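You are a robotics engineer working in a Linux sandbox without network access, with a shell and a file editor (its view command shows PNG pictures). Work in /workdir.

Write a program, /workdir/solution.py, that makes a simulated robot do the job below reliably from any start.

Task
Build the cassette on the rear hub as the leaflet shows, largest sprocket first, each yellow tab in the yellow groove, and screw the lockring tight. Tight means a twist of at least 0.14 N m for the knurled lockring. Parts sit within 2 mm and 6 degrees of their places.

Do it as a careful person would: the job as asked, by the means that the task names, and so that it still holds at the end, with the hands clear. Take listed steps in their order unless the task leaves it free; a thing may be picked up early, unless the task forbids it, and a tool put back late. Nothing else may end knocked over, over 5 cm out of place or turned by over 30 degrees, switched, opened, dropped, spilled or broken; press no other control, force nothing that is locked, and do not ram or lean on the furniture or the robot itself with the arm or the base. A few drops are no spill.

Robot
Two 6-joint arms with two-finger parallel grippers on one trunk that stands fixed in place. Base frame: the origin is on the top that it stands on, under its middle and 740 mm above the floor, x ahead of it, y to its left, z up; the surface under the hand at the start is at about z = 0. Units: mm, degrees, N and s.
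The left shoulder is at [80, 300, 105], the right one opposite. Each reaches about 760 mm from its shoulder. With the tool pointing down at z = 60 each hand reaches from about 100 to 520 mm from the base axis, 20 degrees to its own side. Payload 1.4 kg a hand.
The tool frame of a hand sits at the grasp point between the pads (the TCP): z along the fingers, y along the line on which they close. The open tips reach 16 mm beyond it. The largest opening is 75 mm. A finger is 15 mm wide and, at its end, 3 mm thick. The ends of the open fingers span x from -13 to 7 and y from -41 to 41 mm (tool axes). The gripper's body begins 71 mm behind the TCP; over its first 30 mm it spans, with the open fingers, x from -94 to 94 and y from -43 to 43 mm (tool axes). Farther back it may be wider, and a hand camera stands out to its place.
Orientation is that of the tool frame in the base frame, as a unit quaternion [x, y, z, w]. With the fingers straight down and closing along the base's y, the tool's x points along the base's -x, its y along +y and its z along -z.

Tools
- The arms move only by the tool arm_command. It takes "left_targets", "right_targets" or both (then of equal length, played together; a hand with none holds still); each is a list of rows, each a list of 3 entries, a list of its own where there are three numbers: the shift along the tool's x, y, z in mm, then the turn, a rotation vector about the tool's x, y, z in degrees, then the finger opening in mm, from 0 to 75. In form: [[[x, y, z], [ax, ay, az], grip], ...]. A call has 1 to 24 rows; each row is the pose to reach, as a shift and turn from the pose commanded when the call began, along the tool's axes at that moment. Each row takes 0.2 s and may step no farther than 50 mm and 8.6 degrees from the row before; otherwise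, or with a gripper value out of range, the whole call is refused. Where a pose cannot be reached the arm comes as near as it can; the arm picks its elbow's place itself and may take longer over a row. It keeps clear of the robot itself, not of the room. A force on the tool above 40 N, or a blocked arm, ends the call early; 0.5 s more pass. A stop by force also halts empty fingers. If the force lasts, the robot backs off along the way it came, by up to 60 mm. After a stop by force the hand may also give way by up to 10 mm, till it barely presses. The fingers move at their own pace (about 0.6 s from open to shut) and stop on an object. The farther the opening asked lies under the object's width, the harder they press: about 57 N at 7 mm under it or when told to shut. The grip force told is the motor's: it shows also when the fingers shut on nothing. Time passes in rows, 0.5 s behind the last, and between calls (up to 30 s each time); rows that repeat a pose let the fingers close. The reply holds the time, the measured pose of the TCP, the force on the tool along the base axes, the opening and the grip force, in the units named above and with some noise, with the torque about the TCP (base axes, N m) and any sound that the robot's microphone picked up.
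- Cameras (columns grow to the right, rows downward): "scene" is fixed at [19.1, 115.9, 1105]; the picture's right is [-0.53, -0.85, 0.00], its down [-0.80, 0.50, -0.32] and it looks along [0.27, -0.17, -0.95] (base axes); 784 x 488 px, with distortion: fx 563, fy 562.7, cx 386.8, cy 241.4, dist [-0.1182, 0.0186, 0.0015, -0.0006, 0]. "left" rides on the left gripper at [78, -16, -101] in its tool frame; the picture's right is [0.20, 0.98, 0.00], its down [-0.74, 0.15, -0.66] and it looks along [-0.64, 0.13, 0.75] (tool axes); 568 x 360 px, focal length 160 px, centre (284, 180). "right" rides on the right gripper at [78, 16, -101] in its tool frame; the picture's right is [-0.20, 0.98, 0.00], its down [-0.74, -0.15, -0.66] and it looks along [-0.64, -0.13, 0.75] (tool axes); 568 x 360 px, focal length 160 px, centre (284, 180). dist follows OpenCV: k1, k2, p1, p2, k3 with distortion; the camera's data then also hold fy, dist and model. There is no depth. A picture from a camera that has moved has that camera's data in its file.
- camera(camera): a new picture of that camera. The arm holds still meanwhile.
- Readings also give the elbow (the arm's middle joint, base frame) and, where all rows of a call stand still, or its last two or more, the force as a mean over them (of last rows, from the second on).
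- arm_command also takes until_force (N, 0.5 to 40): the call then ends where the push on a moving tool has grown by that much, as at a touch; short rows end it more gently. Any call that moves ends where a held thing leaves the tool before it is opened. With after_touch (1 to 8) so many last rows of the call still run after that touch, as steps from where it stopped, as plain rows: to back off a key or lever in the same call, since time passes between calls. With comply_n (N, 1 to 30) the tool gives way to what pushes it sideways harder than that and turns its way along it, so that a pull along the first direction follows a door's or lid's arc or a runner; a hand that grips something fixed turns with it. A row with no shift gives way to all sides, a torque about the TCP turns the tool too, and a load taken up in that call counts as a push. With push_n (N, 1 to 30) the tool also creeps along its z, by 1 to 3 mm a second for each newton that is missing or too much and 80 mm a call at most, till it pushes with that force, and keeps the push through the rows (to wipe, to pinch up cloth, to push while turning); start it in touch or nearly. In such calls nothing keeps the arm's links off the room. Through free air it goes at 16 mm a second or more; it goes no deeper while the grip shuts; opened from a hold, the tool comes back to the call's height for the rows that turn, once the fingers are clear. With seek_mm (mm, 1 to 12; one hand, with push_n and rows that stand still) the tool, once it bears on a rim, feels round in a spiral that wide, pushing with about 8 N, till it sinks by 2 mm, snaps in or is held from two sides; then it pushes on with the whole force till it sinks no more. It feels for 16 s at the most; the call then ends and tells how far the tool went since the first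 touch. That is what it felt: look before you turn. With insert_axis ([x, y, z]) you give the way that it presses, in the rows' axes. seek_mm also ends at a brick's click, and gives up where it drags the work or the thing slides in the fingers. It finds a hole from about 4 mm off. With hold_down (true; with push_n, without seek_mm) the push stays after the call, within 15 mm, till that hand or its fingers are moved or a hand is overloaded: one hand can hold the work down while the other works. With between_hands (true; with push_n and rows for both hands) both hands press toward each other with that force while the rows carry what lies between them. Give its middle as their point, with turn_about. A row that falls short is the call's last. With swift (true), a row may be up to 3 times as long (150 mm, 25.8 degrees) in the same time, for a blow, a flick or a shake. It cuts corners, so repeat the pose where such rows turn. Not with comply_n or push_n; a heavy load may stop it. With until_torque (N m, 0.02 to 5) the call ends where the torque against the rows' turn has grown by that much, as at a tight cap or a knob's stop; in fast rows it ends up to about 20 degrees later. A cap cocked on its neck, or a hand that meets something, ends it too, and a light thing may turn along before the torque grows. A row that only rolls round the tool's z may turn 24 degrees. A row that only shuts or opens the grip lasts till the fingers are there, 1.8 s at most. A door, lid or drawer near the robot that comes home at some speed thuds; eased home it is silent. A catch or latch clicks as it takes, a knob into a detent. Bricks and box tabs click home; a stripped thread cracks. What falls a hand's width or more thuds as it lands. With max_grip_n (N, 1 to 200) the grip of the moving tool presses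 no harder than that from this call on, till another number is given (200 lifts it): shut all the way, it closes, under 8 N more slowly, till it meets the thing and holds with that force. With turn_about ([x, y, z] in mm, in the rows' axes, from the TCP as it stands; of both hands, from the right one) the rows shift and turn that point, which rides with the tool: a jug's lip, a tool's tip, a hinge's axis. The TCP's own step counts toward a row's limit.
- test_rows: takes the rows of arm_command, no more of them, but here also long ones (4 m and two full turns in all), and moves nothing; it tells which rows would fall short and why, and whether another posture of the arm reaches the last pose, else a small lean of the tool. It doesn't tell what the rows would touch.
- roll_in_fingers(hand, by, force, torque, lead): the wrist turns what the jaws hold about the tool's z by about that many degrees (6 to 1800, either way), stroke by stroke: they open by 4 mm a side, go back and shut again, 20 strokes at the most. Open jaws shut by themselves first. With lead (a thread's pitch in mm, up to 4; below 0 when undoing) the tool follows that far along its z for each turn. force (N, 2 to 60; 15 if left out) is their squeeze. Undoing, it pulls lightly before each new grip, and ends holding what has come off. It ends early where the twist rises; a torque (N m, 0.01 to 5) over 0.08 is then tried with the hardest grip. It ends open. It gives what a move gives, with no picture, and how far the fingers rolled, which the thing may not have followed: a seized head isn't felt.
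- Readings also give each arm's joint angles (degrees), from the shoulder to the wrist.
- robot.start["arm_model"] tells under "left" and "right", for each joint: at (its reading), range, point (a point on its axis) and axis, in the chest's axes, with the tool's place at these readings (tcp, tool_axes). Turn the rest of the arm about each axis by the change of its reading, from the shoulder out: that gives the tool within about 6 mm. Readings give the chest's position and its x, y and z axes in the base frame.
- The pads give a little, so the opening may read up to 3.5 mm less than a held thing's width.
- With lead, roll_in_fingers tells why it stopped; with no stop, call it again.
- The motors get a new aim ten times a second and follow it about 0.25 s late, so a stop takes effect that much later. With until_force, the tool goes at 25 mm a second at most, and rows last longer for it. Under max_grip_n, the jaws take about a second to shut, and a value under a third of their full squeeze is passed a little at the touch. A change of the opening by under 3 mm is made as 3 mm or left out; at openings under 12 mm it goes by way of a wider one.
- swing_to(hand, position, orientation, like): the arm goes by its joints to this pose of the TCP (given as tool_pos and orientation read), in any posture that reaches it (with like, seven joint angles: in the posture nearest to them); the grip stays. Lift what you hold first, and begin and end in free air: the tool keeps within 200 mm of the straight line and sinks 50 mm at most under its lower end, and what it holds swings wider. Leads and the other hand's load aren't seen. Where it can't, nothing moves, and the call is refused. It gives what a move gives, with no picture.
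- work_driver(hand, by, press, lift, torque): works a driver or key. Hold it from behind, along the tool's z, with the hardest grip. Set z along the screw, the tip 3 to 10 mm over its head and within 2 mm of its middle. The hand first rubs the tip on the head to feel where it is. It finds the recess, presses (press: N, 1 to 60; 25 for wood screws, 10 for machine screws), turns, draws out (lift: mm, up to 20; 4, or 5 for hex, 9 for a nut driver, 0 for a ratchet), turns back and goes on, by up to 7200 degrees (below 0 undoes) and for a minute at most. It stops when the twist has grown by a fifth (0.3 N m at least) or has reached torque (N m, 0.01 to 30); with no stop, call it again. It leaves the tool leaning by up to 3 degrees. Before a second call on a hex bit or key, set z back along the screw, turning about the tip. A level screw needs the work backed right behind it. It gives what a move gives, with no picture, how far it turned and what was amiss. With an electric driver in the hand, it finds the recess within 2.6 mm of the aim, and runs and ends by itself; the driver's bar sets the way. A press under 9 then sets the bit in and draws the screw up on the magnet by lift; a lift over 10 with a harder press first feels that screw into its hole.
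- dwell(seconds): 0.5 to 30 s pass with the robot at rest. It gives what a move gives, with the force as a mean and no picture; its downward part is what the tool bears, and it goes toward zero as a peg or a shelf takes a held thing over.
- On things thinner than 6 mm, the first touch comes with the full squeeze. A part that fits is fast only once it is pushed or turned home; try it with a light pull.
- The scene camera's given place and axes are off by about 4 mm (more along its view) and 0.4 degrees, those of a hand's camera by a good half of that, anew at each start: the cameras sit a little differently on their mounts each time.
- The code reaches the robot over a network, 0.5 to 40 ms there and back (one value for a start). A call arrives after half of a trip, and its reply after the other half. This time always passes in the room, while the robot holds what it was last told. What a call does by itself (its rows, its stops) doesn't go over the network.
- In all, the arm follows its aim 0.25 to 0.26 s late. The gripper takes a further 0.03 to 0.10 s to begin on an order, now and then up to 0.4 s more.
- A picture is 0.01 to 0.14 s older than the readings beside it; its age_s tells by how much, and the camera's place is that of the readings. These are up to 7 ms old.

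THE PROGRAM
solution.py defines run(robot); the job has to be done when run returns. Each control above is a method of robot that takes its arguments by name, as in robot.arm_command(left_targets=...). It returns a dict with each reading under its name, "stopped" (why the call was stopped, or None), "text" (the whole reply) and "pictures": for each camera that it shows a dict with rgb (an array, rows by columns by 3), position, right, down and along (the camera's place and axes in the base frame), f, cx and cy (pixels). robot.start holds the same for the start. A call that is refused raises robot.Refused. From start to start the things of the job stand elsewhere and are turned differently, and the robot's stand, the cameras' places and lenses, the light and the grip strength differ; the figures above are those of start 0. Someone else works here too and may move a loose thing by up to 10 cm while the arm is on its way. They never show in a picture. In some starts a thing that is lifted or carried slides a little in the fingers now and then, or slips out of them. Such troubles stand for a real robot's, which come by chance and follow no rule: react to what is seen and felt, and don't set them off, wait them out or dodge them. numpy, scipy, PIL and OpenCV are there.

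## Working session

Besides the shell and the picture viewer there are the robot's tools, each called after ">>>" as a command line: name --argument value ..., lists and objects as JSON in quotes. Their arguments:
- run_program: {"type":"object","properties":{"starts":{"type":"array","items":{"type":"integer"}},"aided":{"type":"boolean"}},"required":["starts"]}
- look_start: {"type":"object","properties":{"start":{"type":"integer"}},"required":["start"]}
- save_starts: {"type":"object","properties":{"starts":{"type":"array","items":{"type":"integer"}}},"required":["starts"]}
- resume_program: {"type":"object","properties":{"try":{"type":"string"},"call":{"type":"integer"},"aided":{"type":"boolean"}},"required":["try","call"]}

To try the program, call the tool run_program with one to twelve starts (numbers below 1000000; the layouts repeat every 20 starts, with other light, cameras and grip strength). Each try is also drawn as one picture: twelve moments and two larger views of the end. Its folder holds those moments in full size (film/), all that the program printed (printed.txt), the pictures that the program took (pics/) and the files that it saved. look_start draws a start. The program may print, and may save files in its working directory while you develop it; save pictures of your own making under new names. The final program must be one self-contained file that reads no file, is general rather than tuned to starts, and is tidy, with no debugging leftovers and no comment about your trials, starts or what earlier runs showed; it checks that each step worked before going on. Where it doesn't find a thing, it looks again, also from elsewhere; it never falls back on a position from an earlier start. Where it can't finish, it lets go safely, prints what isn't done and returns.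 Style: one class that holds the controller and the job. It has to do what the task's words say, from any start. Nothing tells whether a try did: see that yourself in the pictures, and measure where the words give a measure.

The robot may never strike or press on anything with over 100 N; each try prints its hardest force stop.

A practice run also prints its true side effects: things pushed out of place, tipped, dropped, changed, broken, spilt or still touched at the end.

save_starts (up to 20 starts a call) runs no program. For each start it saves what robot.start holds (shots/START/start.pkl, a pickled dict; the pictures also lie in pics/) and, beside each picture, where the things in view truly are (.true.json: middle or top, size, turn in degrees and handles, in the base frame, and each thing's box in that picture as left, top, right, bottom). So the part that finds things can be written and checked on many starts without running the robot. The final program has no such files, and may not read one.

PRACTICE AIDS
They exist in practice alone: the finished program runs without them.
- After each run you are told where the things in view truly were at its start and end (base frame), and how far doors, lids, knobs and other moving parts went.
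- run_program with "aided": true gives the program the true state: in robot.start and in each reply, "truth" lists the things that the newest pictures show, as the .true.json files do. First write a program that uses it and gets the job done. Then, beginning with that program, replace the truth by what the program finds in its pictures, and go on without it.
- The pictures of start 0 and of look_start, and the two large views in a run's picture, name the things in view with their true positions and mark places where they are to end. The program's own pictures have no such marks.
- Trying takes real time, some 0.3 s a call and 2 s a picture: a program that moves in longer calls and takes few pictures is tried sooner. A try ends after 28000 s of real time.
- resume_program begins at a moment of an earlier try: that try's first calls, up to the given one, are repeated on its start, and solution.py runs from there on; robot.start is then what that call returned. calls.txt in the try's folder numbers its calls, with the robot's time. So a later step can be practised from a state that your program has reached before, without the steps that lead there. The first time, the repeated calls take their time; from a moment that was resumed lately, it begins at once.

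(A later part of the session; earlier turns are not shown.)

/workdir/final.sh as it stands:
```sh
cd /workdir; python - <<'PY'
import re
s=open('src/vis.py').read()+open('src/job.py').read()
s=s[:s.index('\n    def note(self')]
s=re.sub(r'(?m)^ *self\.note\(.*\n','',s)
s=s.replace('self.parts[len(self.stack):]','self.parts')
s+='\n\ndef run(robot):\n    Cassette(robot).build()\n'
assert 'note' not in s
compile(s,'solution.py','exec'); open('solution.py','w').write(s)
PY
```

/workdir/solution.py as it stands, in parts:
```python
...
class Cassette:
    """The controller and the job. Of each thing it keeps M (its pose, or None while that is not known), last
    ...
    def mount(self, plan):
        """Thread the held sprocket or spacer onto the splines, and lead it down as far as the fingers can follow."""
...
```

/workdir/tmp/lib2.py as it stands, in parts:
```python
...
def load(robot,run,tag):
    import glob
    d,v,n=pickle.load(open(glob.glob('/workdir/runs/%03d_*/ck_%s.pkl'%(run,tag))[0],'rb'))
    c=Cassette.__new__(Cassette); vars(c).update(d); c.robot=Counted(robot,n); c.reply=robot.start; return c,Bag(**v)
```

```bash
cd /workdir && sh final.sh && cp solution.py old/final_057.py && wc -l solution.py && grep -n "open(\|pickle\|truth\|note" solution.py; tail -n 32 solution.py
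python -c "
import solution,pickle
class R: start=pickle.load(open('shots/0/start.pkl','rb'))
c=solution.Cassette(R); print(c.arms[0].mount.round(2))"
```

```text
1355 solution.py
        """Do a step with a part or an arm; tells whether that worked."""
        try:
            return step(item)
        except (Trouble, self.robot.Refused, ValueError) as trouble:
            print(f'{self.clock:.0f} s: trouble with the {item.name}: {trouble}.')
            return False

    def install(self, part):
        """Keep on with the part till it is finished, or till there is no more hope; tells which."""
        floor = self.stack[-1].seat if self.stack else SHOULDER
        part.seat = THREAD_START if part.kind == 'lockring' else floor + part.thick
        deadline = self.clock + PATIENCE
        return any(self.clock < deadline and self.attempt(self.advance, part) for _ in range(14))

    def build(self):
        """Install the parts in their order, taking the spacers from left to right, and take the hands away."""
        for part in self.parts:
            if part.kind == 'spacer':
                spacers = [other for other in self.parts if other.kind == 'spacer' and other not in self.stack]
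                part = max(spacers, key=lambda other: -np.inf if other.M is None else other.M[1, 3])
            if not self.install(part):
                print(f'Not done: the {part.name} and all that comes after it. The lockring is not tight.')
                break
            print(f'{self.clock:.0f} s: the {part.name} is in its place.')
        else:
            print('The cassette is built and the lockring is tight.')
        for arm in self.arms:
            any(self.attempt(self.stand_back, arm) for _ in range(3))


def run(robot):
    Cassette(robot).build()
[[ 2.100e-01 -7.400e-01 -6.400e-01  8.057e+01]
 [ 9.800e-01  1.600e-01  1.300e-01 -1.364e+01]
 [ 1.000e-02 -6.600e-01  7.500e-01 -1.008e+02]
 [ 0.000e+00  0.000e+00  0.000e+00  1.000e+00]]
```

>>> run_program --starts '[208,209,210,211,212,213,214,215,216,217,218,219]'

```text
start 208: the program ran to its end; ended at 2035 s after 1433 calls; force stops 0; side effects: none; picture: runs/057_start208/film.png
truly, at the start (base frame, mm): twenty eight tooth sprocket middle [425.0, 185.0, 17.0], turned -82.0 degrees; cassette spacer middle [226.0, 94.0, 17.0], turned -90.0 degrees; twenty six tooth sprocket middle [428.0, -448.0, 17.0], turned -104.0 degrees; cassette spacer middle [226.0, 19.0, 17.0], turned -90.0 degrees; twenty four tooth sprocket middle [435.0, 40.0, 17.0], turned -85.0 degrees; cassette spacer middle [226.0, -56.0, 17.0], turned -90.0 degrees; twenty two tooth sprocket middle [438.0, -310.0, 17.0], turned -73.0 degrees; cassette spacer middle [226.0, -131.0, 17.0], turned -90.0 degrees; twenty tooth sprocket middle [285.0, 200.0, 17.0], turned -99.0 degrees; cassette spacer middle [226.0, -206.0, 17.0], turned -90.0 degrees; eighteen tooth sprocket middle [295.0, -465.0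, 17.0], turned -78.0 degrees; cassette spacer middle [226.0, -281.0, 17.0], turned -90.0 degrees; sixteen tooth sprocket middle [310.0, 85.0, 17.0], turned -96.0 degrees; cassette spacer middle [226.0, -356.0, 17.0], turned -90.0 degrees; fourteen tooth sprocket middle [320.0, -358.0, 17.0], turned -106.0 degrees; twelve tooth sprocket middle [320.0, -8.0, 18.0], turned -80.0 degrees
truly, at the end (base frame, mm): twenty eight tooth sprocket middle [352.0, -130.0, 106.0], turned -90.0 degrees; twenty six tooth sprocket middle [352.0, -130.0, 110.0], turned -90.0 degrees; twenty four tooth sprocket middle [352.0, -130.0, 114.0], turned -90.0 degrees; twenty two tooth sprocket middle [352.0, -130.0, 119.0], turned -90.0 degrees; twenty tooth sprocket middle [352.0, -130.0, 123.0], turned -90.0 degrees; cassette spacer middle [352.0, -130.0, 125.0], turned -40.0 degrees; eighteen tooth sprocket middle [352.0, -130.0, 127.0], turned -90.0 degrees; cassette spacer middle [352.0, -130.0, 129.0], turned -30.0 degrees; sixteen tooth sprocket middle [352.0, -130.0, 131.0], turned -90.0 degrees; cassette spacer middle [352.0, -130.0, 133.0], turned -90.0 degrees; fourteen tooth sprocket middle [352.0, -130.0, 136.0], turned -89.0 degrees; twelve tooth sprocket middle [352.0, -130.0, 139.0], turned -89.0 degrees; knurled lockring middle [352.0, -130.0, 144.0], turned 174.0 degrees; rear hub middle [352.0, -130.0, 79.0], turned -90.0 degrees; cassette board middle [351.0, -130.0, 8.0], turned -90.0 degrees; green lead middle [286.0, -760.0, 3.0]
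116 s: the 28-tooth sprocket is in its place.
160 s: the spacer is in its place.
372 s: the 26-tooth sprocket is in its place.
425 s: the spacer is in its place.
495 s: the 24-tooth sprocket is in its place.
536 s: the spacer is in its place.
625 s: trouble with the 22-tooth sprocket: it did not go onto the splines.
870 s: the 22-tooth sprocket is in its place.
909 s: the spacer is in its place.
984 s: the 20-tooth sprocket is in its place.
1024 s: the spacer is in its place.
1110 s: trouble with the 18-tooth sprocket: it did not go onto the splines.
1216 s: trouble with the 18-tooth sprocket: it did not go onto the splines.
1318 s: trouble with the 18-tooth sprocket: it did not go onto the splines.
1435 s: the 18-tooth sprocket is in its place.
1470 s: the spacer is in its place.
1516 s: the 16-tooth sprocket is in its place.
1547 s: the spacer is in its place.
1586 s: the 14-tooth sprocket is in its place.
1625 s: the 12-tooth sprocket is in its place.
2028 s: the lockring is in its place.
The cassette is built and the lockring is tight.

start 209: the program ran to its end; ended at 1218 s after 855 calls; force stops 0; side effects: none; picture: runs/057_start209/film.png
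truly, at the start (base frame, mm): twenty eight tooth sprocket middle [425.0, 285.0, 17.0], turned -82.0 degrees; cassette spacer middle [226.0, 194.0, 17.0], turned -90.0 degrees; twenty six tooth sprocket middle [428.0, -348.0, 17.0], turned -104.0 degrees; cassette spacer middle [226.0, 119.0, 17.0], turned -90.0 degrees; twenty four tooth sprocket middle [435.0, 140.0, 17.0], turned -85.0 degrees; cassette spacer middle [226.0, 44.0, 17.0], turned -90.0 degrees; twenty two tooth sprocket middle [438.0, -210.0, 17.0], turned -73.0 degrees; cassette spacer middle [226.0, -31.0, 17.0], turned -90.0 degrees; twenty tooth sprocket middle [285.0, 300.0, 17.0], turned -99.0 degrees; cassette spacer middle [226.0, -106.0, 17.0], turned -90.0 degrees; eighteen tooth sprocket middle [295.0, -365.0, 17.0], turned -78.0 degrees; cassette spacer middle [226.0, -181.0, 17.0], turned -90.0 degrees; sixteen tooth sprocket middle [310.0, 185.0, 17.0], turned -96.0 degrees; cassette spacer middle [226.0, -256.0, 17.0], turned -90.0 degrees; fourteen tooth sprocket middle [320.0, -258.0, 17.0], turned -106.0 degrees; twelve tooth sprocket middle [320.0, 92.0, 18.0], turned -80.0 degrees
truly, at the end (base frame, mm): twenty eight tooth sprocket middle [351.0, -30.0, 106.0], turned -90.0 degrees; twenty six tooth sprocket middle [351.0, -30.0, 110.0], turned -90.0 degrees; twenty four tooth sprocket middle [351.0, -30.0, 114.0], turned -90.0 degrees; twenty two tooth sprocket middle [351.0, -30.0, 119.0], turned -90.0 degrees; twenty tooth sprocket middle [351.0, -30.0, 123.0], turned -90.0 degrees; eighteen tooth sprocket middle [351.0, -30.0, 127.0], turned -90.0 degrees; sixteen tooth sprocket middle [351.0, -30.0, 131.0], turned -90.0 degrees; fourteen tooth sprocket middle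 [351.0, -30.0, 136.0], turned -89.0 degrees; twelve tooth sprocket middle [351.0, -30.0, 139.0], turned -90.0 degrees; knurled lockring middle [351.0, -30.0, 144.0], turned -49.0 degrees; green lead middle [286.0, -660.0, 3.0]; green plug middle [402.0, -630.0, 7.0], turned -90.0 degrees; green plug middle [402.0, -690.0, 7.0], turned -90.0 degrees; rear hub middle [351.0, -30.0, 79.0], turned -90.0 degrees; red lead middle [286.0, -784.0, 3.0]; red plug middle [402.0, -754.0, 7.0], turned -90.0 degrees
133 s: the 28-tooth sprocket is in its place.
169 s: the spacer is in its place.
219 s: the 26-tooth sprocket is in its place.
259 s: the spacer is in its place.
325 s: the 24-tooth sprocket is in its place.
360 s: the spacer is in its place.
425 s: the 22-tooth sprocket is in its place.
462 s: the spacer is in its place.
505 s: the 20-tooth sprocket is in its place.
550 s: the spacer is in its place.
589 s: the 18-tooth sprocket is in its place.
623 s: the spacer is in its place.
666 s: the 16-tooth sprocket is in its place.
710 s: the spacer is in its place.
752 s: the 14-tooth sprocket is in its place.
803 s: the 12-tooth sprocket is in its place.
1211 s: the lockring is in its place.
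The cassette is built and the lockring is tight.

start 210: the program ran to its end; ended at 1331 s after 945 calls; force stops 0; side effects: none; picture: runs/057_start210/film.png
truly, at the start (base frame, mm): twenty eight tooth sprocket middle [425.0, 235.0, 17.0], turned -82.0 degrees; cassette spacer middle [226.0, 144.0, 17.0], turned -90.0 degrees; twenty six tooth sprocket middle [428.0, -398.0, 17.0], turned -104.0 degrees; cassette spacer middle [226.0, 69.0, 17.0], turned -90.0 degrees; twenty four tooth sprocket middle [435.0, 90.0, 17.0], turned -85.0 degrees; cassette spacer middle [226.0, -6.0, 17.0], turned -90.0 degrees; twenty two tooth sprocket middle [438.0, -260.0, 17.0], turned -73.0 degrees; cassette spacer middle [226.0, -81.0, 17.0], turned -90.0 degrees; twenty tooth sprocket middle [285.0, 250.0, 17.0], turned -99.0 degrees; cassette spacer middle [226.0, -156.0, 17.0], turned -90.0 degrees; eighteen tooth sprocket middle [295.0, -415.0, 17.0], turned -78.0 degrees; cassette spacer middle [226.0, -231.0, 17.0], turned -90.0 degrees; sixteen tooth sprocket middle [310.0, 135.0, 17.0], turned -96.0 degrees; cassette spacer middle [226.0, -306.0, 17.0], turned -90.0 degrees; fourteen tooth sprocket middle [320.0, -308.0, 17.0], turned -106.0 degrees; twelve tooth sprocket middle [320.0, 42.0, 18.0], turned -80.0 degrees
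truly, at the end (base frame, mm): twenty eight tooth sprocket middle [352.0, -80.0, 106.0], turned -90.0 degrees; twenty six tooth sprocket middle [352.0, -80.0, 110.0], turned -90.0 degrees; twenty four tooth sprocket middle [352.0, -80.0, 114.0], turned -90.0 degrees; twenty two tooth sprocket middle [352.0, -80.0, 119.0], turned -90.0 degrees; twenty tooth sprocket middle [352.0, -80.0, 123.0], turned -90.0 degrees; cassette spacer middle [351.0, -81.0, 125.0], turned -92.0 degrees; eighteen tooth sprocket middle [352.0, -80.0, 127.0], turned -90.0 degrees; cassette spacer middle [352.0, -80.0, 129.0], turned -42.0 degrees; sixteen tooth sprocket middle [352.0, -80.0, 131.0], turned -90.0 degrees; cassette spacer middle [352.0, -80.0, 133.0], turned -14.0 degrees; fourteen tooth sprocket middle [352.0, -80.0, 135.0], turned -89.0 degrees; twelve tooth sprocket middle [352.0, -80.0, 139.0], turned -89.0 degrees; knurled lockring middle [352.0, -80.0, 144.0], turned -56.0 degrees; green lead middle [286.0, -710.0, 3.0]; rear hub middle [352.0, -80.0, 79.0], turned -90.0 degrees; cassette board middle [351.0, -80.0, 8.0], turned -90.0 degrees
193 s: trouble with the 28-tooth sprocket: it did not go onto the splines.
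270 s: the 28-tooth sprocket is in its place.
318 s: the spacer is in its place.
371 s: the 26-tooth sprocket is in its place.
405 s: the spacer is in its place.
486 s: the 24-tooth sprocket is in its place.
527 s: the spacer is in its place.
562 s: the 22-tooth sprocket is in its place.
593 s: the spacer is in its place.
652 s: the 20-tooth sprocket is in its place.
692 s: the spacer is in its place.
729 s: the 18-tooth sprocket is in its place.
767 s: the spacer is in its place.
817 s: the 16-tooth sprocket is in its place.
848 s: the spacer is in its place.
888 s: the 14-tooth sprocket is in its place.
932 s: the 12-tooth sprocket is in its place.
1324 s: the lockring is in its place.
The cassette is built and the lockring is tight.

start 211: the program ran to its end; ended at 1218 s after 840 calls; force stops 0; side effects: none; picture: runs/057_start211/film.png
truly, at the start (base frame, mm): twenty eight tooth sprocket middle [425.0, 285.0, 17.0], turned -82.0 degrees; cassette spacer middle [226.0, 194.0, 17.0], turned -90.0 degrees; twenty six tooth sprocket middle [428.0, -348.0, 17.0], turned -104.0 degrees; cassette spacer middle [226.0, 119.0, 17.0], turned -90.0 degrees; twenty four tooth sprocket middle [435.0, 140.0, 17.0], turned -85.0 degrees; cassette spacer middle [226.0, 44.0, 17.0], turned -90.0 degrees; twenty two tooth sprocket middle [438.0, -210.0, 17.0], turned -73.0 degrees; cassette spacer middle [226.0, -31.0, 17.0], turned -90.0 degrees; twenty tooth sprocket middle [285.0, 300.0, 17.0], turned -99.0 degrees; cassette spacer middle [226.0, -106.0, 17.0], turned -90.0 degrees; eighteen tooth sprocket middle [295.0, -365.0, 17.0], turned -78.0 degrees; cassette spacer middle [226.0, -181.0, 17.0], turned -90.0 degrees; sixteen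 tooth sprocket middle [310.0, 185.0, 17.0], turned -96.0 degrees; cassette spacer middle [226.0, -256.0, 17.0], turned -90.0 degrees; fourteen tooth sprocket middle [320.0, -258.0, 17.0], turned -106.0 degrees; twelve tooth sprocket middle [320.0, 92.0, 18.0], turned -80.0 degrees
truly, at the end (base frame, mm): twenty eight tooth sprocket middle [351.0, -30.0, 106.0], turned -91.0 degrees; twenty six tooth sprocket middle [351.0, -30.0, 110.0], turned -91.0 degrees; twenty four tooth sprocket middle [351.0, -30.0, 114.0], turned -90.0 degrees; twenty two tooth sprocket middle [351.0, -30.0, 119.0], turned -90.0 degrees; twenty tooth sprocket middle [351.0, -30.0, 123.0], turned -90.0 degrees; eighteen tooth sprocket middle [351.0, -30.0, 127.0], turned -90.0 degrees; sixteen tooth sprocket middle [351.0, -30.0, 131.0], turned -90.0 degrees; fourteen tooth sprocket middle [351.0, -30.0, 135.0], turned -90.0 degrees; twelve tooth sprocket middle [351.0, -30.0, 139.0], turned -90.0 degrees; knurled lockring middle [351.0, -30.0, 144.0], turned -164.0 degrees; green lead middle [286.0, -660.0, 3.0]; green plug middle [402.0, -630.0, 7.0], turned -90.0 degrees; green plug middle [402.0, -690.0, 7.0], turned -90.0 degrees; rear hub middle [351.0, -30.0, 79.0], turned -90.0 degrees; cassette board middle [350.0, -30.0, 8.0], turned -90.0 degrees; red plug middle [402.0, -754.0, 7.0], turned -90.0 degrees
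146 s: the 28-tooth sprocket is in its place.
180 s: the spacer is in its place.
241 s: the 26-tooth sprocket is in its place.
278 s: the spacer is in its place.
320 s: the 24-tooth sprocket is in its place.
359 s: the spacer is in its place.
409 s: the 22-tooth sprocket is in its place.
446 s: the spacer is in its place.
497 s: the 20-tooth sprocket is in its place.
538 s: the spacer is in its place.
585 s: the 18-tooth sprocket is in its place.
620 s: the spacer is in its place.
665 s: the 16-tooth sprocket is in its place.
698 s: the spacer is in its place.
736 s: the 14-tooth sprocket is in its place.
832 s: the 12-tooth sprocket is in its place.
1211 s: the lockring is in its place.
The cassette is built and the lockring is tight.

start 212: the program ran to its end; ended at 1706 s after 1210 calls; force stops 0; side effects: none; picture: runs/057_start212/film.png
truly, at the start (base frame, mm): twenty eight tooth sprocket middle [425.0, 235.0, 17.0], turned -82.0 degrees; cassette spacer middle [226.0, 144.0, 17.0], turned -90.0 degrees; twenty six tooth sprocket middle [428.0, -398.0, 17.0], turned -104.0 degrees; cassette spacer middle [226.0, 69.0, 17.0], turned -90.0 degrees; twenty four tooth sprocket middle [435.0, 90.0, 17.0], turned -85.0 degrees; cassette spacer middle [226.0, -6.0, 17.0], turned -90.0 degrees; twenty two tooth sprocket middle [438.0, -260.0, 17.0], turned -73.0 degrees; cassette spacer middle [226.0, -81.0, 17.0], turned -90.0 degrees; twenty tooth sprocket middle [285.0, 250.0, 17.0], turned -99.0 degrees; cassette spacer middle [226.0, -156.0, 17.0], turned -90.0 degrees; eighteen tooth sprocket middle [295.0, -415.0, 17.0], turned -78.0 degrees; cassette spacer middle [226.0, -231.0, 17.0], turned -90.0 degrees; sixteen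 tooth sprocket middle [310.0, 135.0, 17.0], turned -96.0 degrees; cassette spacer middle [226.0, -306.0, 17.0], turned -90.0 degrees; fourteen tooth sprocket middle [320.0, -308.0, 17.0], turned -106.0 degrees; twelve tooth sprocket middle [320.0, 42.0, 18.0], turned -80.0 degrees
truly, at the end (base frame, mm): twenty eight tooth sprocket middle [348.0, -81.0, 106.0], turned -90.0 degrees; twenty six tooth sprocket middle [348.0, -81.0, 110.0], turned -90.0 degrees; twenty four tooth sprocket middle [348.0, -82.0, 114.0], turned -90.0 degrees; twenty two tooth sprocket middle [348.0, -81.0, 119.0], turned -90.0 degrees; twenty tooth sprocket middle [348.0, -82.0, 123.0], turned -90.0 degrees; eighteen tooth sprocket middle [348.0, -82.0, 127.0], turned -90.0 degrees; sixteen tooth sprocket middle [348.0, -82.0, 131.0], turned -90.0 degrees; fourteen tooth sprocket middle [348.0, -82.0, 136.0], turned -89.0 degrees; twelve tooth sprocket middle [348.0, -82.0, 139.0], turned -89.0 degrees; knurled lockring middle [348.0, -82.0, 144.0], turned -172.0 degrees; green lead middle [286.0, -710.0, 3.0]; rear hub middle [348.0, -82.0, 79.0], turned -90.0 degrees; green plug middle [402.0, -680.0, 7.0], turned -90.0 degrees; cassette board middle [351.0, -80.0, 8.0], turned -90.0 degrees; green plug middle [402.0, -740.0, 7.0], turned -90.0 degrees
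173 s: trouble with the 28-tooth sprocket: it did not go onto the splines.
285 s: the 28-tooth sprocket is in its place.
366 s: the spacer is in its place.
386 s: trouble with the 26-tooth sprocket: it has slid in the fingers.
447 s: the 26-tooth sprocket is in its place.
482 s: the spacer is in its place.
543 s: the 24-tooth sprocket is in its place.
579 s: the spacer is in its place.
615 s: the 22-tooth sprocket is in its place.
650 s: the spacer is in its place.
866 s: trouble with the 20-tooth sprocket: the way was blocked.
896 s: trouble with the 20-tooth sprocket: it slipped out of the fingers.
911 s: trouble with the 20-tooth sprocket: it was not where it had been seen.
934 s: trouble with the 20-tooth sprocket: the way was blocked.
1008 s: the 20-tooth sprocket is in its place.
1044 s: the spacer is in its place.
1078 s: the 18-tooth sprocket is in its place.
1117 s: the spacer is in its place.
1179 s: the 16-tooth sprocket is in its place.
1219 s: the spacer is in its place.
1262 s: the 14-tooth sprocket is in its place.
1300 s: the 12-tooth sprocket is in its place.
1700 s: the lockring is in its place.
The cassette is built and the lockring is tight.

start 213: the program ran to its end; ended at 2486 s after 1844 calls; force stops 0; side effects: none; picture: runs/057_start213/film.png
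truly, at the start (base frame, mm): twenty eight tooth sprocket middle [375.0, 135.0, 17.0], turned -82.0 degrees; cassette spacer middle [176.0, 44.0, 17.0], turned -90.0 degrees; twenty six tooth sprocket middle [378.0, -498.0, 17.0], turned -104.0 degrees; cassette spacer middle [176.0, -31.0, 17.0], turned -90.0 degrees; twenty four tooth sprocket middle [385.0, -10.0, 17.0], turned -85.0 degrees; cassette spacer middle [176.0, -106.0, 17.0], turned -90.0 degrees; twenty two tooth sprocket middle [388.0, -360.0, 17.0], turned -73.0 degrees; cassette spacer middle [176.0, -181.0, 17.0], turned -90.0 degrees; twenty tooth sprocket middle [235.0, 150.0, 17.0], turned -99.0 degrees; cassette spacer middle [176.0, -256.0, 17.0], turned -90.0 degrees; eighteen tooth sprocket middle [245.0, -515.0, 17.0], turned -78.0 degrees; cassette spacer middle [176.0, -331.0, 17.0], turned -90.0 degrees; sixteen tooth sprocket middle [260.0, 35.0, 17.0], turned -96.0 degrees; cassette spacer middle [176.0, -406.0, 17.0], turned -90.0 degrees; fourteen tooth sprocket middle [270.0, -408.0, 17.0], turned -106.0 degrees; twelve tooth sprocket middle [270.0, -58.0, 18.0], turned -80.0 degrees
truly, at the end (base frame, mm): twenty eight tooth sprocket middle [302.0, -180.0, 106.0], turned -90.0 degrees; twenty six tooth sprocket middle [302.0, -179.0, 110.0], turned -90.0 degrees; twenty four tooth sprocket middle [302.0, -180.0, 114.0], turned -90.0 degrees; twenty two tooth sprocket middle [302.0, -180.0, 119.0], turned -90.0 degrees; twenty tooth sprocket middle [302.0, -180.0, 123.0], turned -90.0 degrees; eighteen tooth sprocket middle [302.0, -180.0, 127.0], turned -90.0 degrees; sixteen tooth sprocket middle [302.0, -180.0, 131.0], turned -90.0 degrees; cassette spacer middle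 [303.0, -180.0, 134.0], turned -75.0 degrees; fourteen tooth sprocket middle [302.0, -180.0, 136.0], turned -90.0 degrees; twelve tooth sprocket middle [302.0, -182.0, 143.0], turned 175.0 degrees; knurled lockring middle [302.0, -180.0, 147.0], turned -174.0 degrees; rear hub middle [302.0, -180.0, 79.0], turned -90.0 degrees; cassette board middle [301.0, -180.0, 8.0], turned -90.0 degrees; cassette leaflet middle [575.0, -180.0, 133.0], turned -90.0 degrees; green plug middle [352.0, -780.0, 7.0], turned -90.0 degrees; green lead middle [236.0, -810.0, 3.0]
125 s: the 28-tooth sprocket is in its place.
157 s: the spacer is in its place.
200 s: the 26-tooth sprocket is in its place.
234 s: the spacer is in its place.
270 s: the 24-tooth sprocket is in its place.
304 s: the spacer is in its place.
340 s: the 22-tooth sprocket is in its place.
372 s: the spacer is in its place.
429 s: the 20-tooth sprocket is in its place.
468 s: the spacer is in its place.
614 s: trouble with the 18-tooth sprocket: it slipped out of the fingers.
773 s: trouble with the 18-tooth sprocket: it did not go onto the splines.
878 s: the 18-tooth sprocket is in its place.
919 s: the spacer is in its place.
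926 s: trouble with the 16-tooth sprocket: it was not where it had been seen.
955 s: trouble with the 16-tooth sprocket: it was not where it had been seen.
991 s: trouble with the 16-tooth sprocket: it slipped out of the fingers.
1113 s: the 16-tooth sprocket is in its place.
1149 s: the spacer is in its place.
1191 s: the 14-tooth sprocket is in its place.
1285 s: the 12-tooth sprocket is in its place.
1818 s: trouble with the lockring: it did not get tight.
2154 s: trouble with the lockring: it did not get tight.
2479 s: trouble with the lockring: it did not get tight.
Not done: the lockring and all that comes after it. The lockring is not tight.

start 214: the program ran to its end; ended at 1180 s after 831 calls; force stops 0; side effects: none; picture: runs/057_start214/film.png
truly, at the start (base frame, mm): twenty eight tooth sprocket middle [425.0, 235.0, 17.0], turned -82.0 degrees; cassette spacer middle [226.0, 144.0, 17.0], turned -90.0 degrees; twenty six tooth sprocket middle [428.0, -398.0, 17.0], turned -104.0 degrees; cassette spacer middle [226.0, 69.0, 17.0], turned -90.0 degrees; twenty four tooth sprocket middle [435.0, 90.0, 17.0], turned -85.0 degrees; cassette spacer middle [226.0, -6.0, 17.0], turned -90.0 degrees; twenty two tooth sprocket middle [438.0, -260.0, 17.0], turned -73.0 degrees; cassette spacer middle [226.0, -81.0, 17.0], turned -90.0 degrees; twenty tooth sprocket middle [285.0, 250.0, 17.0], turned -99.0 degrees; cassette spacer middle [226.0, -156.0, 17.0], turned -90.0 degrees; eighteen tooth sprocket middle [295.0, -415.0, 17.0], turned -78.0 degrees; cassette spacer middle [226.0, -231.0, 17.0], turned -90.0 degrees; sixteen tooth sprocket middle [310.0, 135.0, 17.0], turned -96.0 degrees; cassette spacer middle [226.0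, -306.0, 17.0], turned -90.0 degrees; fourteen tooth sprocket middle [320.0, -308.0, 17.0], turned -106.0 degrees; twelve tooth sprocket middle [320.0, 42.0, 18.0], turned -80.0 degrees
truly, at the end (base frame, mm): twenty eight tooth sprocket middle [351.0, -80.0, 106.0], turned -90.0 degrees; twenty six tooth sprocket middle [351.0, -80.0, 110.0], turned -90.0 degrees; twenty four tooth sprocket middle [351.0, -81.0, 114.0], turned -90.0 degrees; twenty two tooth sprocket middle [351.0, -80.0, 119.0], turned -90.0 degrees; twenty tooth sprocket middle [351.0, -81.0, 123.0], turned -90.0 degrees; cassette spacer middle [351.0, -81.0, 125.0], turned -94.0 degrees; eighteen tooth sprocket middle [351.0, -80.0, 127.0], turned -90.0 degrees; cassette spacer middle [352.0, -81.0, 129.0], turned -43.0 degrees; sixteen tooth sprocket middle [351.0, -80.0, 131.0], turned -90.0 degrees; cassette spacer middle [352.0, -81.0, 133.0], turned -12.0 degrees; fourteen tooth sprocket middle [351.0, -81.0, 136.0], turned -90.0 degrees; twelve tooth sprocket middle [351.0, -81.0, 139.0], turned -90.0 degrees; knurled lockring middle [351.0, -80.0, 144.0], turned -33.0 degrees; green lead middle [286.0, -710.0, 3.0]; rear hub middle [351.0, -80.0, 79.0], turned -90.0 degrees; cassette board middle [350.0, -80.0, 8.0], turned -90.0 degrees
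100 s: the 28-tooth sprocket is in its place.
154 s: the spacer is in its place.
195 s: the 26-tooth sprocket is in its place.
231 s: the spacer is in its place.
286 s: the 24-tooth sprocket is in its place.
325 s: the spacer is in its place.
379 s: the 22-tooth sprocket is in its place.
420 s: the spacer is in its place.
461 s: the 20-tooth sprocket is in its place.
506 s: the spacer is in its place.
548 s: the 18-tooth sprocket is in its place.
584 s: the spacer is in its place.
649 s: the 16-tooth sprocket is in its place.
681 s: the spacer is in its place.
718 s: the 14-tooth sprocket is in its place.
763 s: the 12-tooth sprocket is in its place.
1173 s: the lockring is in its place.
The cassette is built and the lockring is tight.

start 215: the program ran to its end; ended at 1158 s after 841 calls; force stops 0; side effects: none; picture: runs/057_start215/film.png
truly, at the start (base frame, mm): twenty eight tooth sprocket middle [425.0, 235.0, 17.0], turned -82.0 degrees; cassette spacer middle [226.0, 144.0, 17.0], turned -90.0 degrees; twenty six tooth sprocket middle [428.0, -398.0, 17.0], turned -104.0 degrees; cassette spacer middle [226.0, 69.0, 17.0], turned -90.0 degrees; twenty four tooth sprocket middle [435.0, 90.0, 17.0], turned -85.0 degrees; cassette spacer middle [226.0, -6.0, 17.0], turned -90.0 degrees; twenty two tooth sprocket middle [438.0, -260.0, 17.0], turned -73.0 degrees; cassette spacer middle [226.0, -81.0, 17.0], turned -90.0 degrees; twenty tooth sprocket middle [285.0, 250.0, 17.0], turned -99.0 degrees; cassette spacer middle [226.0, -156.0, 17.0], turned -90.0 degrees; eighteen tooth sprocket middle [295.0, -415.0, 17.0], turned -78.0 degrees; cassette spacer middle [226.0, -231.0, 17.0], turned -90.0 degrees; sixteen tooth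 sprocket middle [310.0, 135.0, 17.0], turned -96.0 degrees; cassette spacer middle [226.0, -306.0, 17.0], turned -90.0 degrees; fourteen tooth sprocket middle [320.0, -308.0, 17.0], turned -106.0 degrees; twelve tooth sprocket middle [320.0, 42.0, 18.0], turned -80.0 degrees
truly, at the end (base frame, mm): twenty eight tooth sprocket middle [351.0, -80.0, 106.0], turned -90.0 degrees; twenty six tooth sprocket middle [351.0, -80.0, 110.0], turned -90.0 degrees; twenty four tooth sprocket middle [351.0, -80.0, 114.0], turned -90.0 degrees; twenty two tooth sprocket middle [352.0, -80.0, 119.0], turned -90.0 degrees; twenty tooth sprocket middle [351.0, -80.0, 123.0], turned -90.0 degrees; cassette spacer middle [351.0, -81.0, 125.0], turned -93.0 degrees; eighteen tooth sprocket middle [351.0, -80.0, 127.0], turned -90.0 degrees; cassette spacer middle [352.0, -81.0, 129.0], turned -54.0 degrees; sixteen tooth sprocket middle [351.0, -80.0, 131.0], turned -90.0 degrees; cassette spacer middle [352.0, -80.0, 133.0], turned -24.0 degrees; fourteen tooth sprocket middle [351.0, -80.0, 136.0], turned -90.0 degrees; twelve tooth sprocket middle [351.0, -80.0, 139.0], turned -90.0 degrees; knurled lockring middle [351.0, -80.0, 144.0], turned -41.0 degrees; green lead middle [286.0, -710.0, 3.0]; rear hub middle [351.0, -80.0, 79.0], turned -90.0 degrees; cassette board middle [351.0, -80.0, 8.0], turned -90.0 degrees
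100 s: the 28-tooth sprocket is in its place.
170 s: the spacer is in its place.
208 s: the 26-tooth sprocket is in its place.
240 s: the spacer is in its place.
298 s: the 24-tooth sprocket is in its place.
339 s: the spacer is in its place.
374 s: the 22-tooth sprocket is in its place.
406 s: the spacer is in its place.
478 s: the 20-tooth sprocket is in its place.
515 s: the spacer is in its place.
555 s: the 18-tooth sprocket is in its place.
589 s: the spacer is in its place.
660 s: the 16-tooth sprocket is in its place.
692 s: the spacer is in its place.
730 s: the 14-tooth sprocket is in its place.
776 s: the 12-tooth sprocket is in its place.
1151 s: the lockring is in its place.
The cassette is built and the lockring is tight.

start 216: the program ran to its end; ended at 1137 s after 803 calls; force stops 0; side effects: none; picture: runs/057_start216/film.png
truly, at the start (base frame, mm): twenty eight tooth sprocket middle [425.0, 235.0, 17.0], turned -82.0 degrees; cassette spacer middle [226.0, 144.0, 17.0], turned -90.0 degrees; twenty six tooth sprocket middle [428.0, -398.0, 17.0], turned -104.0 degrees; cassette spacer middle [226.0, 69.0, 17.0], turned -90.0 degrees; twenty four tooth sprocket middle [435.0, 90.0, 17.0], turned -85.0 degrees; cassette spacer middle [226.0, -6.0, 17.0], turned -90.0 degrees; twenty two tooth sprocket middle [438.0, -260.0, 17.0], turned -73.0 degrees; cassette spacer middle [226.0, -81.0, 17.0], turned -90.0 degrees; twenty tooth sprocket middle [285.0, 250.0, 17.0], turned -99.0 degrees; cassette spacer middle [226.0, -156.0, 17.0], turned -90.0 degrees; eighteen tooth sprocket middle [295.0, -415.0, 17.0], turned -78.0 degrees; cassette spacer middle [226.0, -231.0, 17.0], turned -90.0 degrees; sixteen tooth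 sprocket middle [310.0, 135.0, 17.0], turned -96.0 degrees; cassette spacer middle [226.0, -306.0, 17.0], turned -90.0 degrees; fourteen tooth sprocket middle [320.0, -308.0, 17.0], turned -106.0 degrees; twelve tooth sprocket middle [320.0, 42.0, 18.0], turned -80.0 degrees
truly, at the end (base frame, mm): twenty eight tooth sprocket middle [351.0, -80.0, 106.0], turned -90.0 degrees; twenty six tooth sprocket middle [351.0, -80.0, 110.0], turned -90.0 degrees; twenty four tooth sprocket middle [351.0, -80.0, 114.0], turned -90.0 degrees; twenty two tooth sprocket middle [351.0, -80.0, 119.0], turned -90.0 degrees; twenty tooth sprocket middle [351.0, -80.0, 123.0], turned -90.0 degrees; cassette spacer middle [351.0, -81.0, 125.0], turned -92.0 degrees; eighteen tooth sprocket middle [351.0, -80.0, 127.0], turned -90.0 degrees; cassette spacer middle [351.0, -80.0, 129.0], turned -41.0 degrees; sixteen tooth sprocket middle [351.0, -80.0, 131.0], turned -90.0 degrees; cassette spacer middle [351.0, -80.0, 133.0], turned -11.0 degrees; fourteen tooth sprocket middle [351.0, -80.0, 135.0], turned -90.0 degrees; twelve tooth sprocket middle [351.0, -80.0, 139.0], turned -90.0 degrees; knurled lockring middle [351.0, -80.0, 144.0], turned 74.0 degrees; green lead middle [286.0, -710.0, 3.0]; green plug middle [402.0, -680.0, 7.0], turned -90.0 degrees; rear hub middle [351.0, -80.0, 79.0], turned -90.0 degrees
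140 s: the 28-tooth sprocket is in its place.
185 s: the spacer is in its place.
231 s: the 26-tooth sprocket is in its place.
268 s: the spacer is in its place.
315 s: the 24-tooth sprocket is in its place.
353 s: the spacer is in its place.
390 s: the 22-tooth sprocket is in its place.
420 s: the spacer is in its place.
465 s: the 20-tooth sprocket is in its place.
504 s: the spacer is in its place.
549 s: the 18-tooth sprocket is in its place.
584 s: the spacer is in its place.
626 s: the 16-tooth sprocket is in its place.
656 s: the spacer is in its place.
694 s: the 14-tooth sprocket is in its place.
735 s: the 12-tooth sprocket is in its place.
1130 s: the lockring is in its place.
The cassette is built and the lockring is tight.

start 217: the program ran to its end; ended at 1484 s after 1019 calls; force stops 1, the hardest at 40 N; side effects: none; picture: runs/057_start217/film.png
truly, at the start (base frame, mm): twenty eight tooth sprocket middle [425.0, 285.0, 17.0], turned -82.0 degrees; cassette spacer middle [226.0, 194.0, 17.0], turned -90.0 degrees; twenty six tooth sprocket middle [428.0, -348.0, 17.0], turned -104.0 degrees; cassette spacer middle [226.0, 119.0, 17.0], turned -90.0 degrees; twenty four tooth sprocket middle [435.0, 140.0, 17.0], turned -85.0 degrees; cassette spacer middle [226.0, 44.0, 17.0], turned -90.0 degrees; twenty two tooth sprocket middle [438.0, -210.0, 17.0], turned -73.0 degrees; cassette spacer middle [226.0, -31.0, 17.0], turned -90.0 degrees; twenty tooth sprocket middle [285.0, 300.0, 17.0], turned -99.0 degrees; cassette spacer middle [226.0, -106.0, 17.0], turned -90.0 degrees; eighteen tooth sprocket middle [295.0, -365.0, 17.0], turned -78.0 degrees; cassette spacer middle [226.0, -181.0, 17.0], turned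 -90.0 degrees; sixteen tooth sprocket middle [310.0, 185.0, 17.0], turned -96.0 degrees; cassette spacer middle [226.0, -256.0, 17.0], turned -90.0 degrees; fourteen tooth sprocket middle [320.0, -258.0, 17.0], turned -106.0 degrees; twelve tooth sprocket middle [320.0, 92.0, 18.0], turned -80.0 degrees
truly, at the end (base frame, mm): twenty eight tooth sprocket middle [353.0, -33.0, 106.0], turned -26.0 degrees; twenty six tooth sprocket middle [353.0, -33.0, 110.0], turned -26.0 degrees; twenty four tooth sprocket middle [353.0, -33.0, 114.0], turned -25.0 degrees; twenty two tooth sprocket middle [353.0, -33.0, 119.0], turned -26.0 degrees; twenty tooth sprocket middle [353.0, -33.0, 123.0], turned -26.0 degrees; eighteen tooth sprocket middle [353.0, -33.0, 127.0], turned -26.0 degrees; sixteen tooth sprocket middle [353.0, -33.0, 131.0], turned -26.0 degrees; fourteen tooth sprocket middle [353.0, -33.0, 136.0], turned -25.0 degrees; twelve tooth sprocket middle [353.0, -33.0, 139.0], turned -25.0 degrees; knurled lockring middle [353.0, -33.0, 144.0], turned 50.0 degrees; green lead middle [286.0, -660.0, 3.0]; green plug middle [402.0, -630.0, 7.0], turned -90.0 degrees; green plug middle [402.0, -690.0, 7.0], turned -90.0 degrees; rear hub middle [353.0, -33.0, 79.0], turned -26.0 degrees; red lead middle [286.0, -784.0, 3.0]; red plug middle [402.0, -754.0, 7.0], turned -90.0 degrees
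162 s: the 28-tooth sprocket is in its place.
210 s: the spacer is in its place.
278 s: the 26-tooth sprocket is in its place.
320 s: the spacer is in its place.
359 s: the 24-tooth sprocket is in its place.
394 s: the spacer is in its place.
441 s: the 22-tooth sprocket is in its place.
475 s: the spacer is in its place.
539 s: the 20-tooth sprocket is in its place.
578 s: the spacer is in its place.
601 s: trouble with the 18-tooth sprocket: it slipped out of the fingers.
643 s: the 18-tooth sprocket is in its place.
676 s: the spacer is in its place.
793 s: trouble with the 16-tooth sprocket: it did not go onto the splines.
851 s: the 16-tooth sprocket is in its place.
885 s: the spacer is in its place.
890 s: trouble with the 14-tooth sprocket: it was not where it had been seen.
947 s: the 14-tooth sprocket is in its place.
995 s: the 12-tooth sprocket is in its place.
1476 s: the lockring is in its place.
The cassette is built and the lockring is tight.

start 218: the program ran to its end; ended at 1504 s after 865 calls; force stops 2, the hardest at 44 N; side effects: rear hub tipped; picture: runs/057_start218/film.png
truly, at the start (base frame, mm): twenty eight tooth sprocket middle [375.0, 285.0, 17.0], turned -82.0 degrees; cassette spacer middle [176.0, 194.0, 17.0], turned -90.0 degrees; twenty six tooth sprocket middle [378.0, -348.0, 17.0], turned -104.0 degrees; cassette spacer middle [176.0, 119.0, 17.0], turned -90.0 degrees; twenty four tooth sprocket middle [385.0, 140.0, 17.0], turned -85.0 degrees; cassette spacer middle [176.0, 44.0, 17.0], turned -90.0 degrees; twenty two tooth sprocket middle [388.0, -210.0, 17.0], turned -73.0 degrees; cassette spacer middle [176.0, -31.0, 17.0], turned -90.0 degrees; twenty tooth sprocket middle [235.0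, 300.0, 17.0], turned -99.0 degrees; cassette spacer middle [176.0, -106.0, 17.0], turned -90.0 degrees; eighteen tooth sprocket middle [245.0, -365.0, 17.0], turned -78.0 degrees; cassette spacer middle [176.0, -181.0, 17.0], turned -90.0 degrees; sixteen tooth sprocket middle [260.0, 185.0, 17.0], turned -96.0 degrees; cassette spacer middle [176.0, -256.0, 17.0], turned -90.0 degrees; fourteen tooth sprocket middle [270.0, -258.0, 17.0], turned -106.0 degrees; twelve tooth sprocket middle [270.0, 92.0, 18.0], turned -80.0 degrees
truly, at the end (base frame, mm): twenty eight tooth sprocket middle [275.0, 130.0, 67.0], turned -64.0 degrees; twenty six tooth sprocket middle [273.0, 134.0, 66.0], turned -63.0 degrees; twenty four tooth sprocket middle [271.0, 138.0, 66.0], turned -63.0 degrees; twenty two tooth sprocket middle [268.0, 143.0, 66.0], turned -65.0 degrees; cassette spacer middle [266.0, 148.0, 66.0], turned 22.0 degrees; twenty tooth sprocket middle [265.0, 150.0, 66.0], turned -79.0 degrees; cassette spacer middle [264.0, 152.0, 66.0], turned 26.0 degrees; eighteen tooth sprocket middle [254.0, 183.0, 51.0], turned -91.0 degrees; cassette spacer middle [176.0, -180.0, 17.0], turned -90.0 degrees; sixteen tooth sprocket middle [250.0, 184.0, 17.0], turned -84.0 degrees; cassette spacer middle [176.0, -255.0, 17.0], turned -90.0 degrees; fourteen tooth sprocket middle [270.0, -257.0, 17.0], turned -106.0 degrees; twelve tooth sprocket middle [270.0, 96.0, 18.0], turned -81.0 degrees; knurled lockring middle [239.0, -130.0, 15.0], turned 16.0 degrees; green lead middle [236.0, -660.0, 3.0]; green plug middle [352.0, -630.0, 7.0], turned -90.0 degrees
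131 s: the 28-tooth sprocket is in its place.
169 s: the spacer is in its place.
225 s: the 26-tooth sprocket is in its place.
263 s: the spacer is in its place.
298 s: the 24-tooth sprocket is in its place.
328 s: the spacer is in its place.
383 s: the 22-tooth sprocket is in its place.
422 s: the spacer is in its place.
479 s: the 20-tooth sprocket is in its place.
519 s: the spacer is in its place.
806 s: trouble with the 18-tooth sprocket: it was not where it had been seen.
952 s: trouble with the 18-tooth sprocket: it was not found.
1056 s: trouble with the 18-tooth sprocket: it was not where it had been seen.
1208 s: trouble with the 18-tooth sprocket: it was not found.
1351 s: trouble with the 18-tooth sprocket: it was not found.
1500 s: trouble with the 18-tooth sprocket: it was not found.
Not done: the 18-tooth sprocket and all that comes after it. The lockring is not tight.

start 219: the program ran to its end; ended at 1156 s after 825 calls; force stops 0; side effects: none; picture: runs/057_start219/film.png
truly, at the start (base frame, mm): twenty eight tooth sprocket middle [425.0, 185.0, 17.0], turned -82.0 degrees; cassette spacer middle [226.0, 94.0, 17.0], turned -90.0 degrees; twenty six tooth sprocket middle [428.0, -448.0, 17.0], turned -104.0 degrees; cassette spacer middle [226.0, 19.0, 17.0], turned -90.0 degrees; twenty four tooth sprocket middle [435.0, 40.0, 17.0], turned -85.0 degrees; cassette spacer middle [226.0, -56.0, 17.0], turned -90.0 degrees; twenty two tooth sprocket middle [438.0, -310.0, 17.0], turned -73.0 degrees; cassette spacer middle [226.0, -131.0, 17.0], turned -90.0 degrees; twenty tooth sprocket middle [285.0, 200.0, 17.0], turned -99.0 degrees; cassette spacer middle [226.0, -206.0, 17.0], turned -90.0 degrees; eighteen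 tooth sprocket middle [295.0, -465.0, 17.0], turned -78.0 degrees; cassette spacer middle [226.0, -281.0, 17.0], turned -90.0 degrees; sixteen tooth sprocket middle [310.0, 85.0, 17.0], turned -96.0 degrees; cassette spacer middle [226.0, -356.0, 17.0], turned -90.0 degrees; fourteen tooth sprocket middle [320.0, -358.0, 17.0], turned -106.0 degrees; twelve tooth sprocket middle [320.0, -8.0, 18.0], turned -80.0 degrees
truly, at the end (base frame, mm): twenty eight tooth sprocket middle [351.0, -130.0, 106.0], turned -90.0 degrees; twenty six tooth sprocket middle [351.0, -130.0, 110.0], turned -90.0 degrees; twenty four tooth sprocket middle [351.0, -130.0, 114.0], turned -90.0 degrees; twenty two tooth sprocket middle [351.0, -130.0, 119.0], turned -90.0 degrees; twenty tooth sprocket middle [351.0, -130.0, 123.0], turned -90.0 degrees; cassette spacer middle [351.0, -130.0, 125.0], turned -41.0 degrees; eighteen tooth sprocket middle [351.0, -130.0, 127.0], turned -90.0 degrees; cassette spacer middle [351.0, -130.0, 129.0], turned -31.0 degrees; sixteen tooth sprocket middle [351.0, -130.0, 131.0], turned -90.0 degrees; cassette spacer middle [351.0, -130.0, 133.0], turned -90.0 degrees; fourteen tooth sprocket middle [351.0, -130.0, 135.0], turned -90.0 degrees; twelve tooth sprocket middle [351.0, -130.0, 139.0], turned -90.0 degrees; knurled lockring middle [351.0, -130.0, 144.0], turned -60.0 degrees; rear hub middle [351.0, -130.0, 79.0], turned -90.0 degrees; cassette board middle [350.0, -130.0, 8.0], turned -90.0 degrees; green lead middle [286.0, -760.0, 3.0]
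108 s: the 28-tooth sprocket is in its place.
150 s: the spacer is in its place.
190 s: the 26-tooth sprocket is in its place.
229 s: the spacer is in its place.
275 s: the 24-tooth sprocket is in its place.
319 s: the spacer is in its place.
357 s: the 22-tooth sprocket is in its place.
393 s: the spacer is in its place.
443 s: trouble with the 20-tooth sprocket: the grip was not good.
501 s: the 20-tooth sprocket is in its place.
537 s: the spacer is in its place.
572 s: the 18-tooth sprocket is in its place.
604 s: the spacer is in its place.
648 s: the 16-tooth sprocket is in its place.
677 s: the spacer is in its place.
717 s: the 14-tooth sprocket is in its place.
759 s: the 12-tooth sprocket is in its place.
1150 s: the lockring is in its place.
The cassette is built and the lockring is tight.
```

```bash
cd /workdir
for s in 213 217 218 212; do echo == $s; ls runs/057_start$s/pics | wc -l; ls runs/057_start$s/pics | tail -2; grep -v "arm_command$\|camera$\|test_rows$" runs/057_start$s/calls.txt | head; done; cat runs/057_start218/pics/100_*.json; ls runs/057_start218/film
```

```text
== 213
808
997_right.json
997_right.png
== 217
462
998_right.json
998_right.png
== 218
480
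929_left.json
929_left.png
== 212
570
994_right.json
994_right.png
00_0s.png
01_48s.png
02_95s.png
03_136s.png
04_217s.png
05_343s.png
06_527s.png
07_698s.png
08_868s.png
09_1019s.png
10_1259s.png
11_1504s.pngcat: 'runs/057_start218/pics/100_*.json': No such file or directory
```

View /workdir/runs/057_start218/film.png

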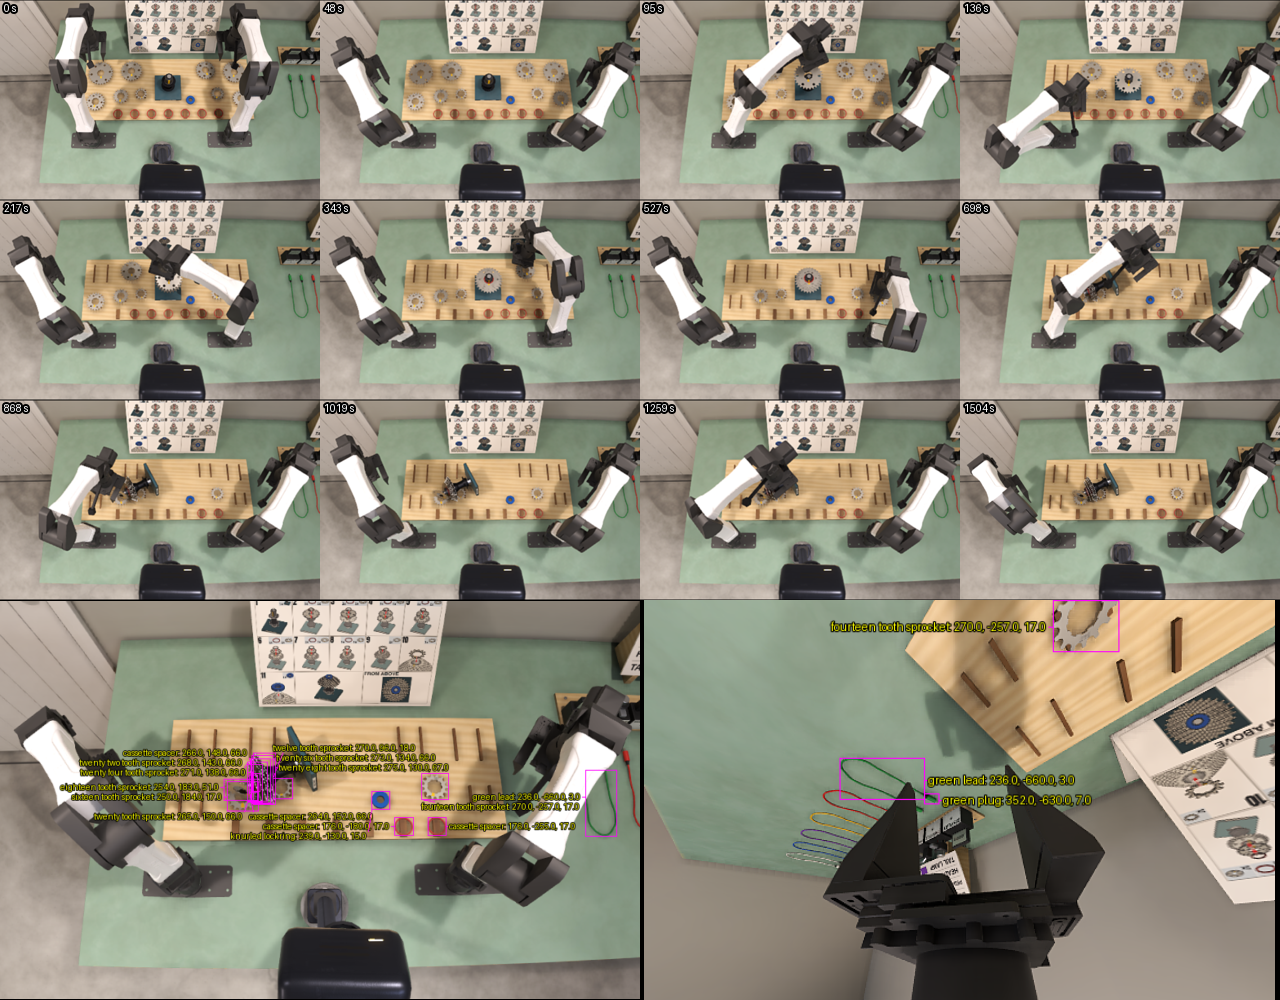

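```bash
cd /workdir && ls runs/057_start218/pics | grep json | sort -n | tr '\n' ' ' | cut -c1-3000; echo; cat runs/057_start218/pics/006_*.json runs/057_start218/pics/005_*.json 2>/dev/null | head -c 900
```

```text
000_left.json 000_right.json 000_scene.json 008_right.json 012_right.json 016_right.json 022_left.json 026_left.json 031_right.json 035_right.json 041_left.json 044_left.json 048_left.json 050_left.json 053_left.json 059_left.json 061_left.json 063_left.json 065_left.json 069_left.json 074_left.json 077_left.json 088_left.json 091_left.json 094_left.json 105_left.json 108_left.json 112_left.json 114_left.json 116_left.json 125_left.json 130_left.json 133_left.json 139_left.json 143_left.json 148_right.json 150_right.json 152_right.json 161_right.json 163_right.json 165_right.json 168_right.json 173_right.json 178_right.json 181_right.json 189_right.json 191_right.json 194_right.json 200_left.json 202_left.json 204_left.json 207_left.json 212_left.json 215_left.json 220_left.json 225_left.json 228_left.json 230_left.json 232_left.json 239_left.json 243_left.json 246_left.json 254_left.json 257_left.json 260_left.json 262_left.json 264_left.json 268_left.json 272_left.json 275_left.json 281_left.json 286_left.json 291_right.json 293_right.json 296_right.json 309_right.json 314_right.json 317_right.json 325_right.json 327_right.json 331_right.json 335_right.json 337_right.json 339_right.json 346_right.json 351_right.json 354_right.json 361_right.json 365_right.json 371_left.json 373_left.json 375_left.json 378_left.json 382_left.json 386_left.json 393_left.json 395_left.json 398_left.json 408_left.json 411_left.json 416_right.json 418_right.json 420_right.json 427_right.json 431_right.json 434_right.json 439_right.json 443_right.json 446_right.json 448_right.json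 451_right.json 455_right.json 459_right.json 462_right.json 471_right.json 474_right.json 477_right.json 485_right.json 487_right.json 490_right.json 494_right.json 499_right.json 504_left.json 511_right.json 513_right.json 515_right.json 518_right.json 521_right.json 525_right.json 531_left.json 534_left.json 538_right.json 542_right.json 548_left.json 552_right.json 556_left.json 561_right.json 564_right.json 567_right.json 570_right.json 574_left.json 577_left.json 582_right.json 585_right.json 589_left.json 593_left.json 594_left.json 598_left.json 602_left.json 605_left.json 608_left.json 613_right.json 616_right.json 620_left.json 624_left.json 628_right.json 631_right.json 635_left.json 638_left.json 642_right.json 645_right.json 650_left.json 653_left.json 657_right.json 660_right.json 664_left.json 667_left.json 670_left.json 674_left.json 677_left.json 680_left.json 685_right.json 688_right.json 692_left.json 695_left.json 700_right.json 703_right.json 707_left.json 712_right.json 713_right.json 718_left.json 722_left.json 725_left.json 728_left.json 733_right.json 736_right.json 740_left.json 743_left.json 748_right.json 751_right.json 755_left.json 758_left.json 762_right.json 765_right.json 769_left.json 772_left.json 776_right.json 780_right.json 784_left.json 787_left.json 790_left.json 793_left.json 796_left.json 799_left.json 804_right.json 807_right.json 812_left.json 815_
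```

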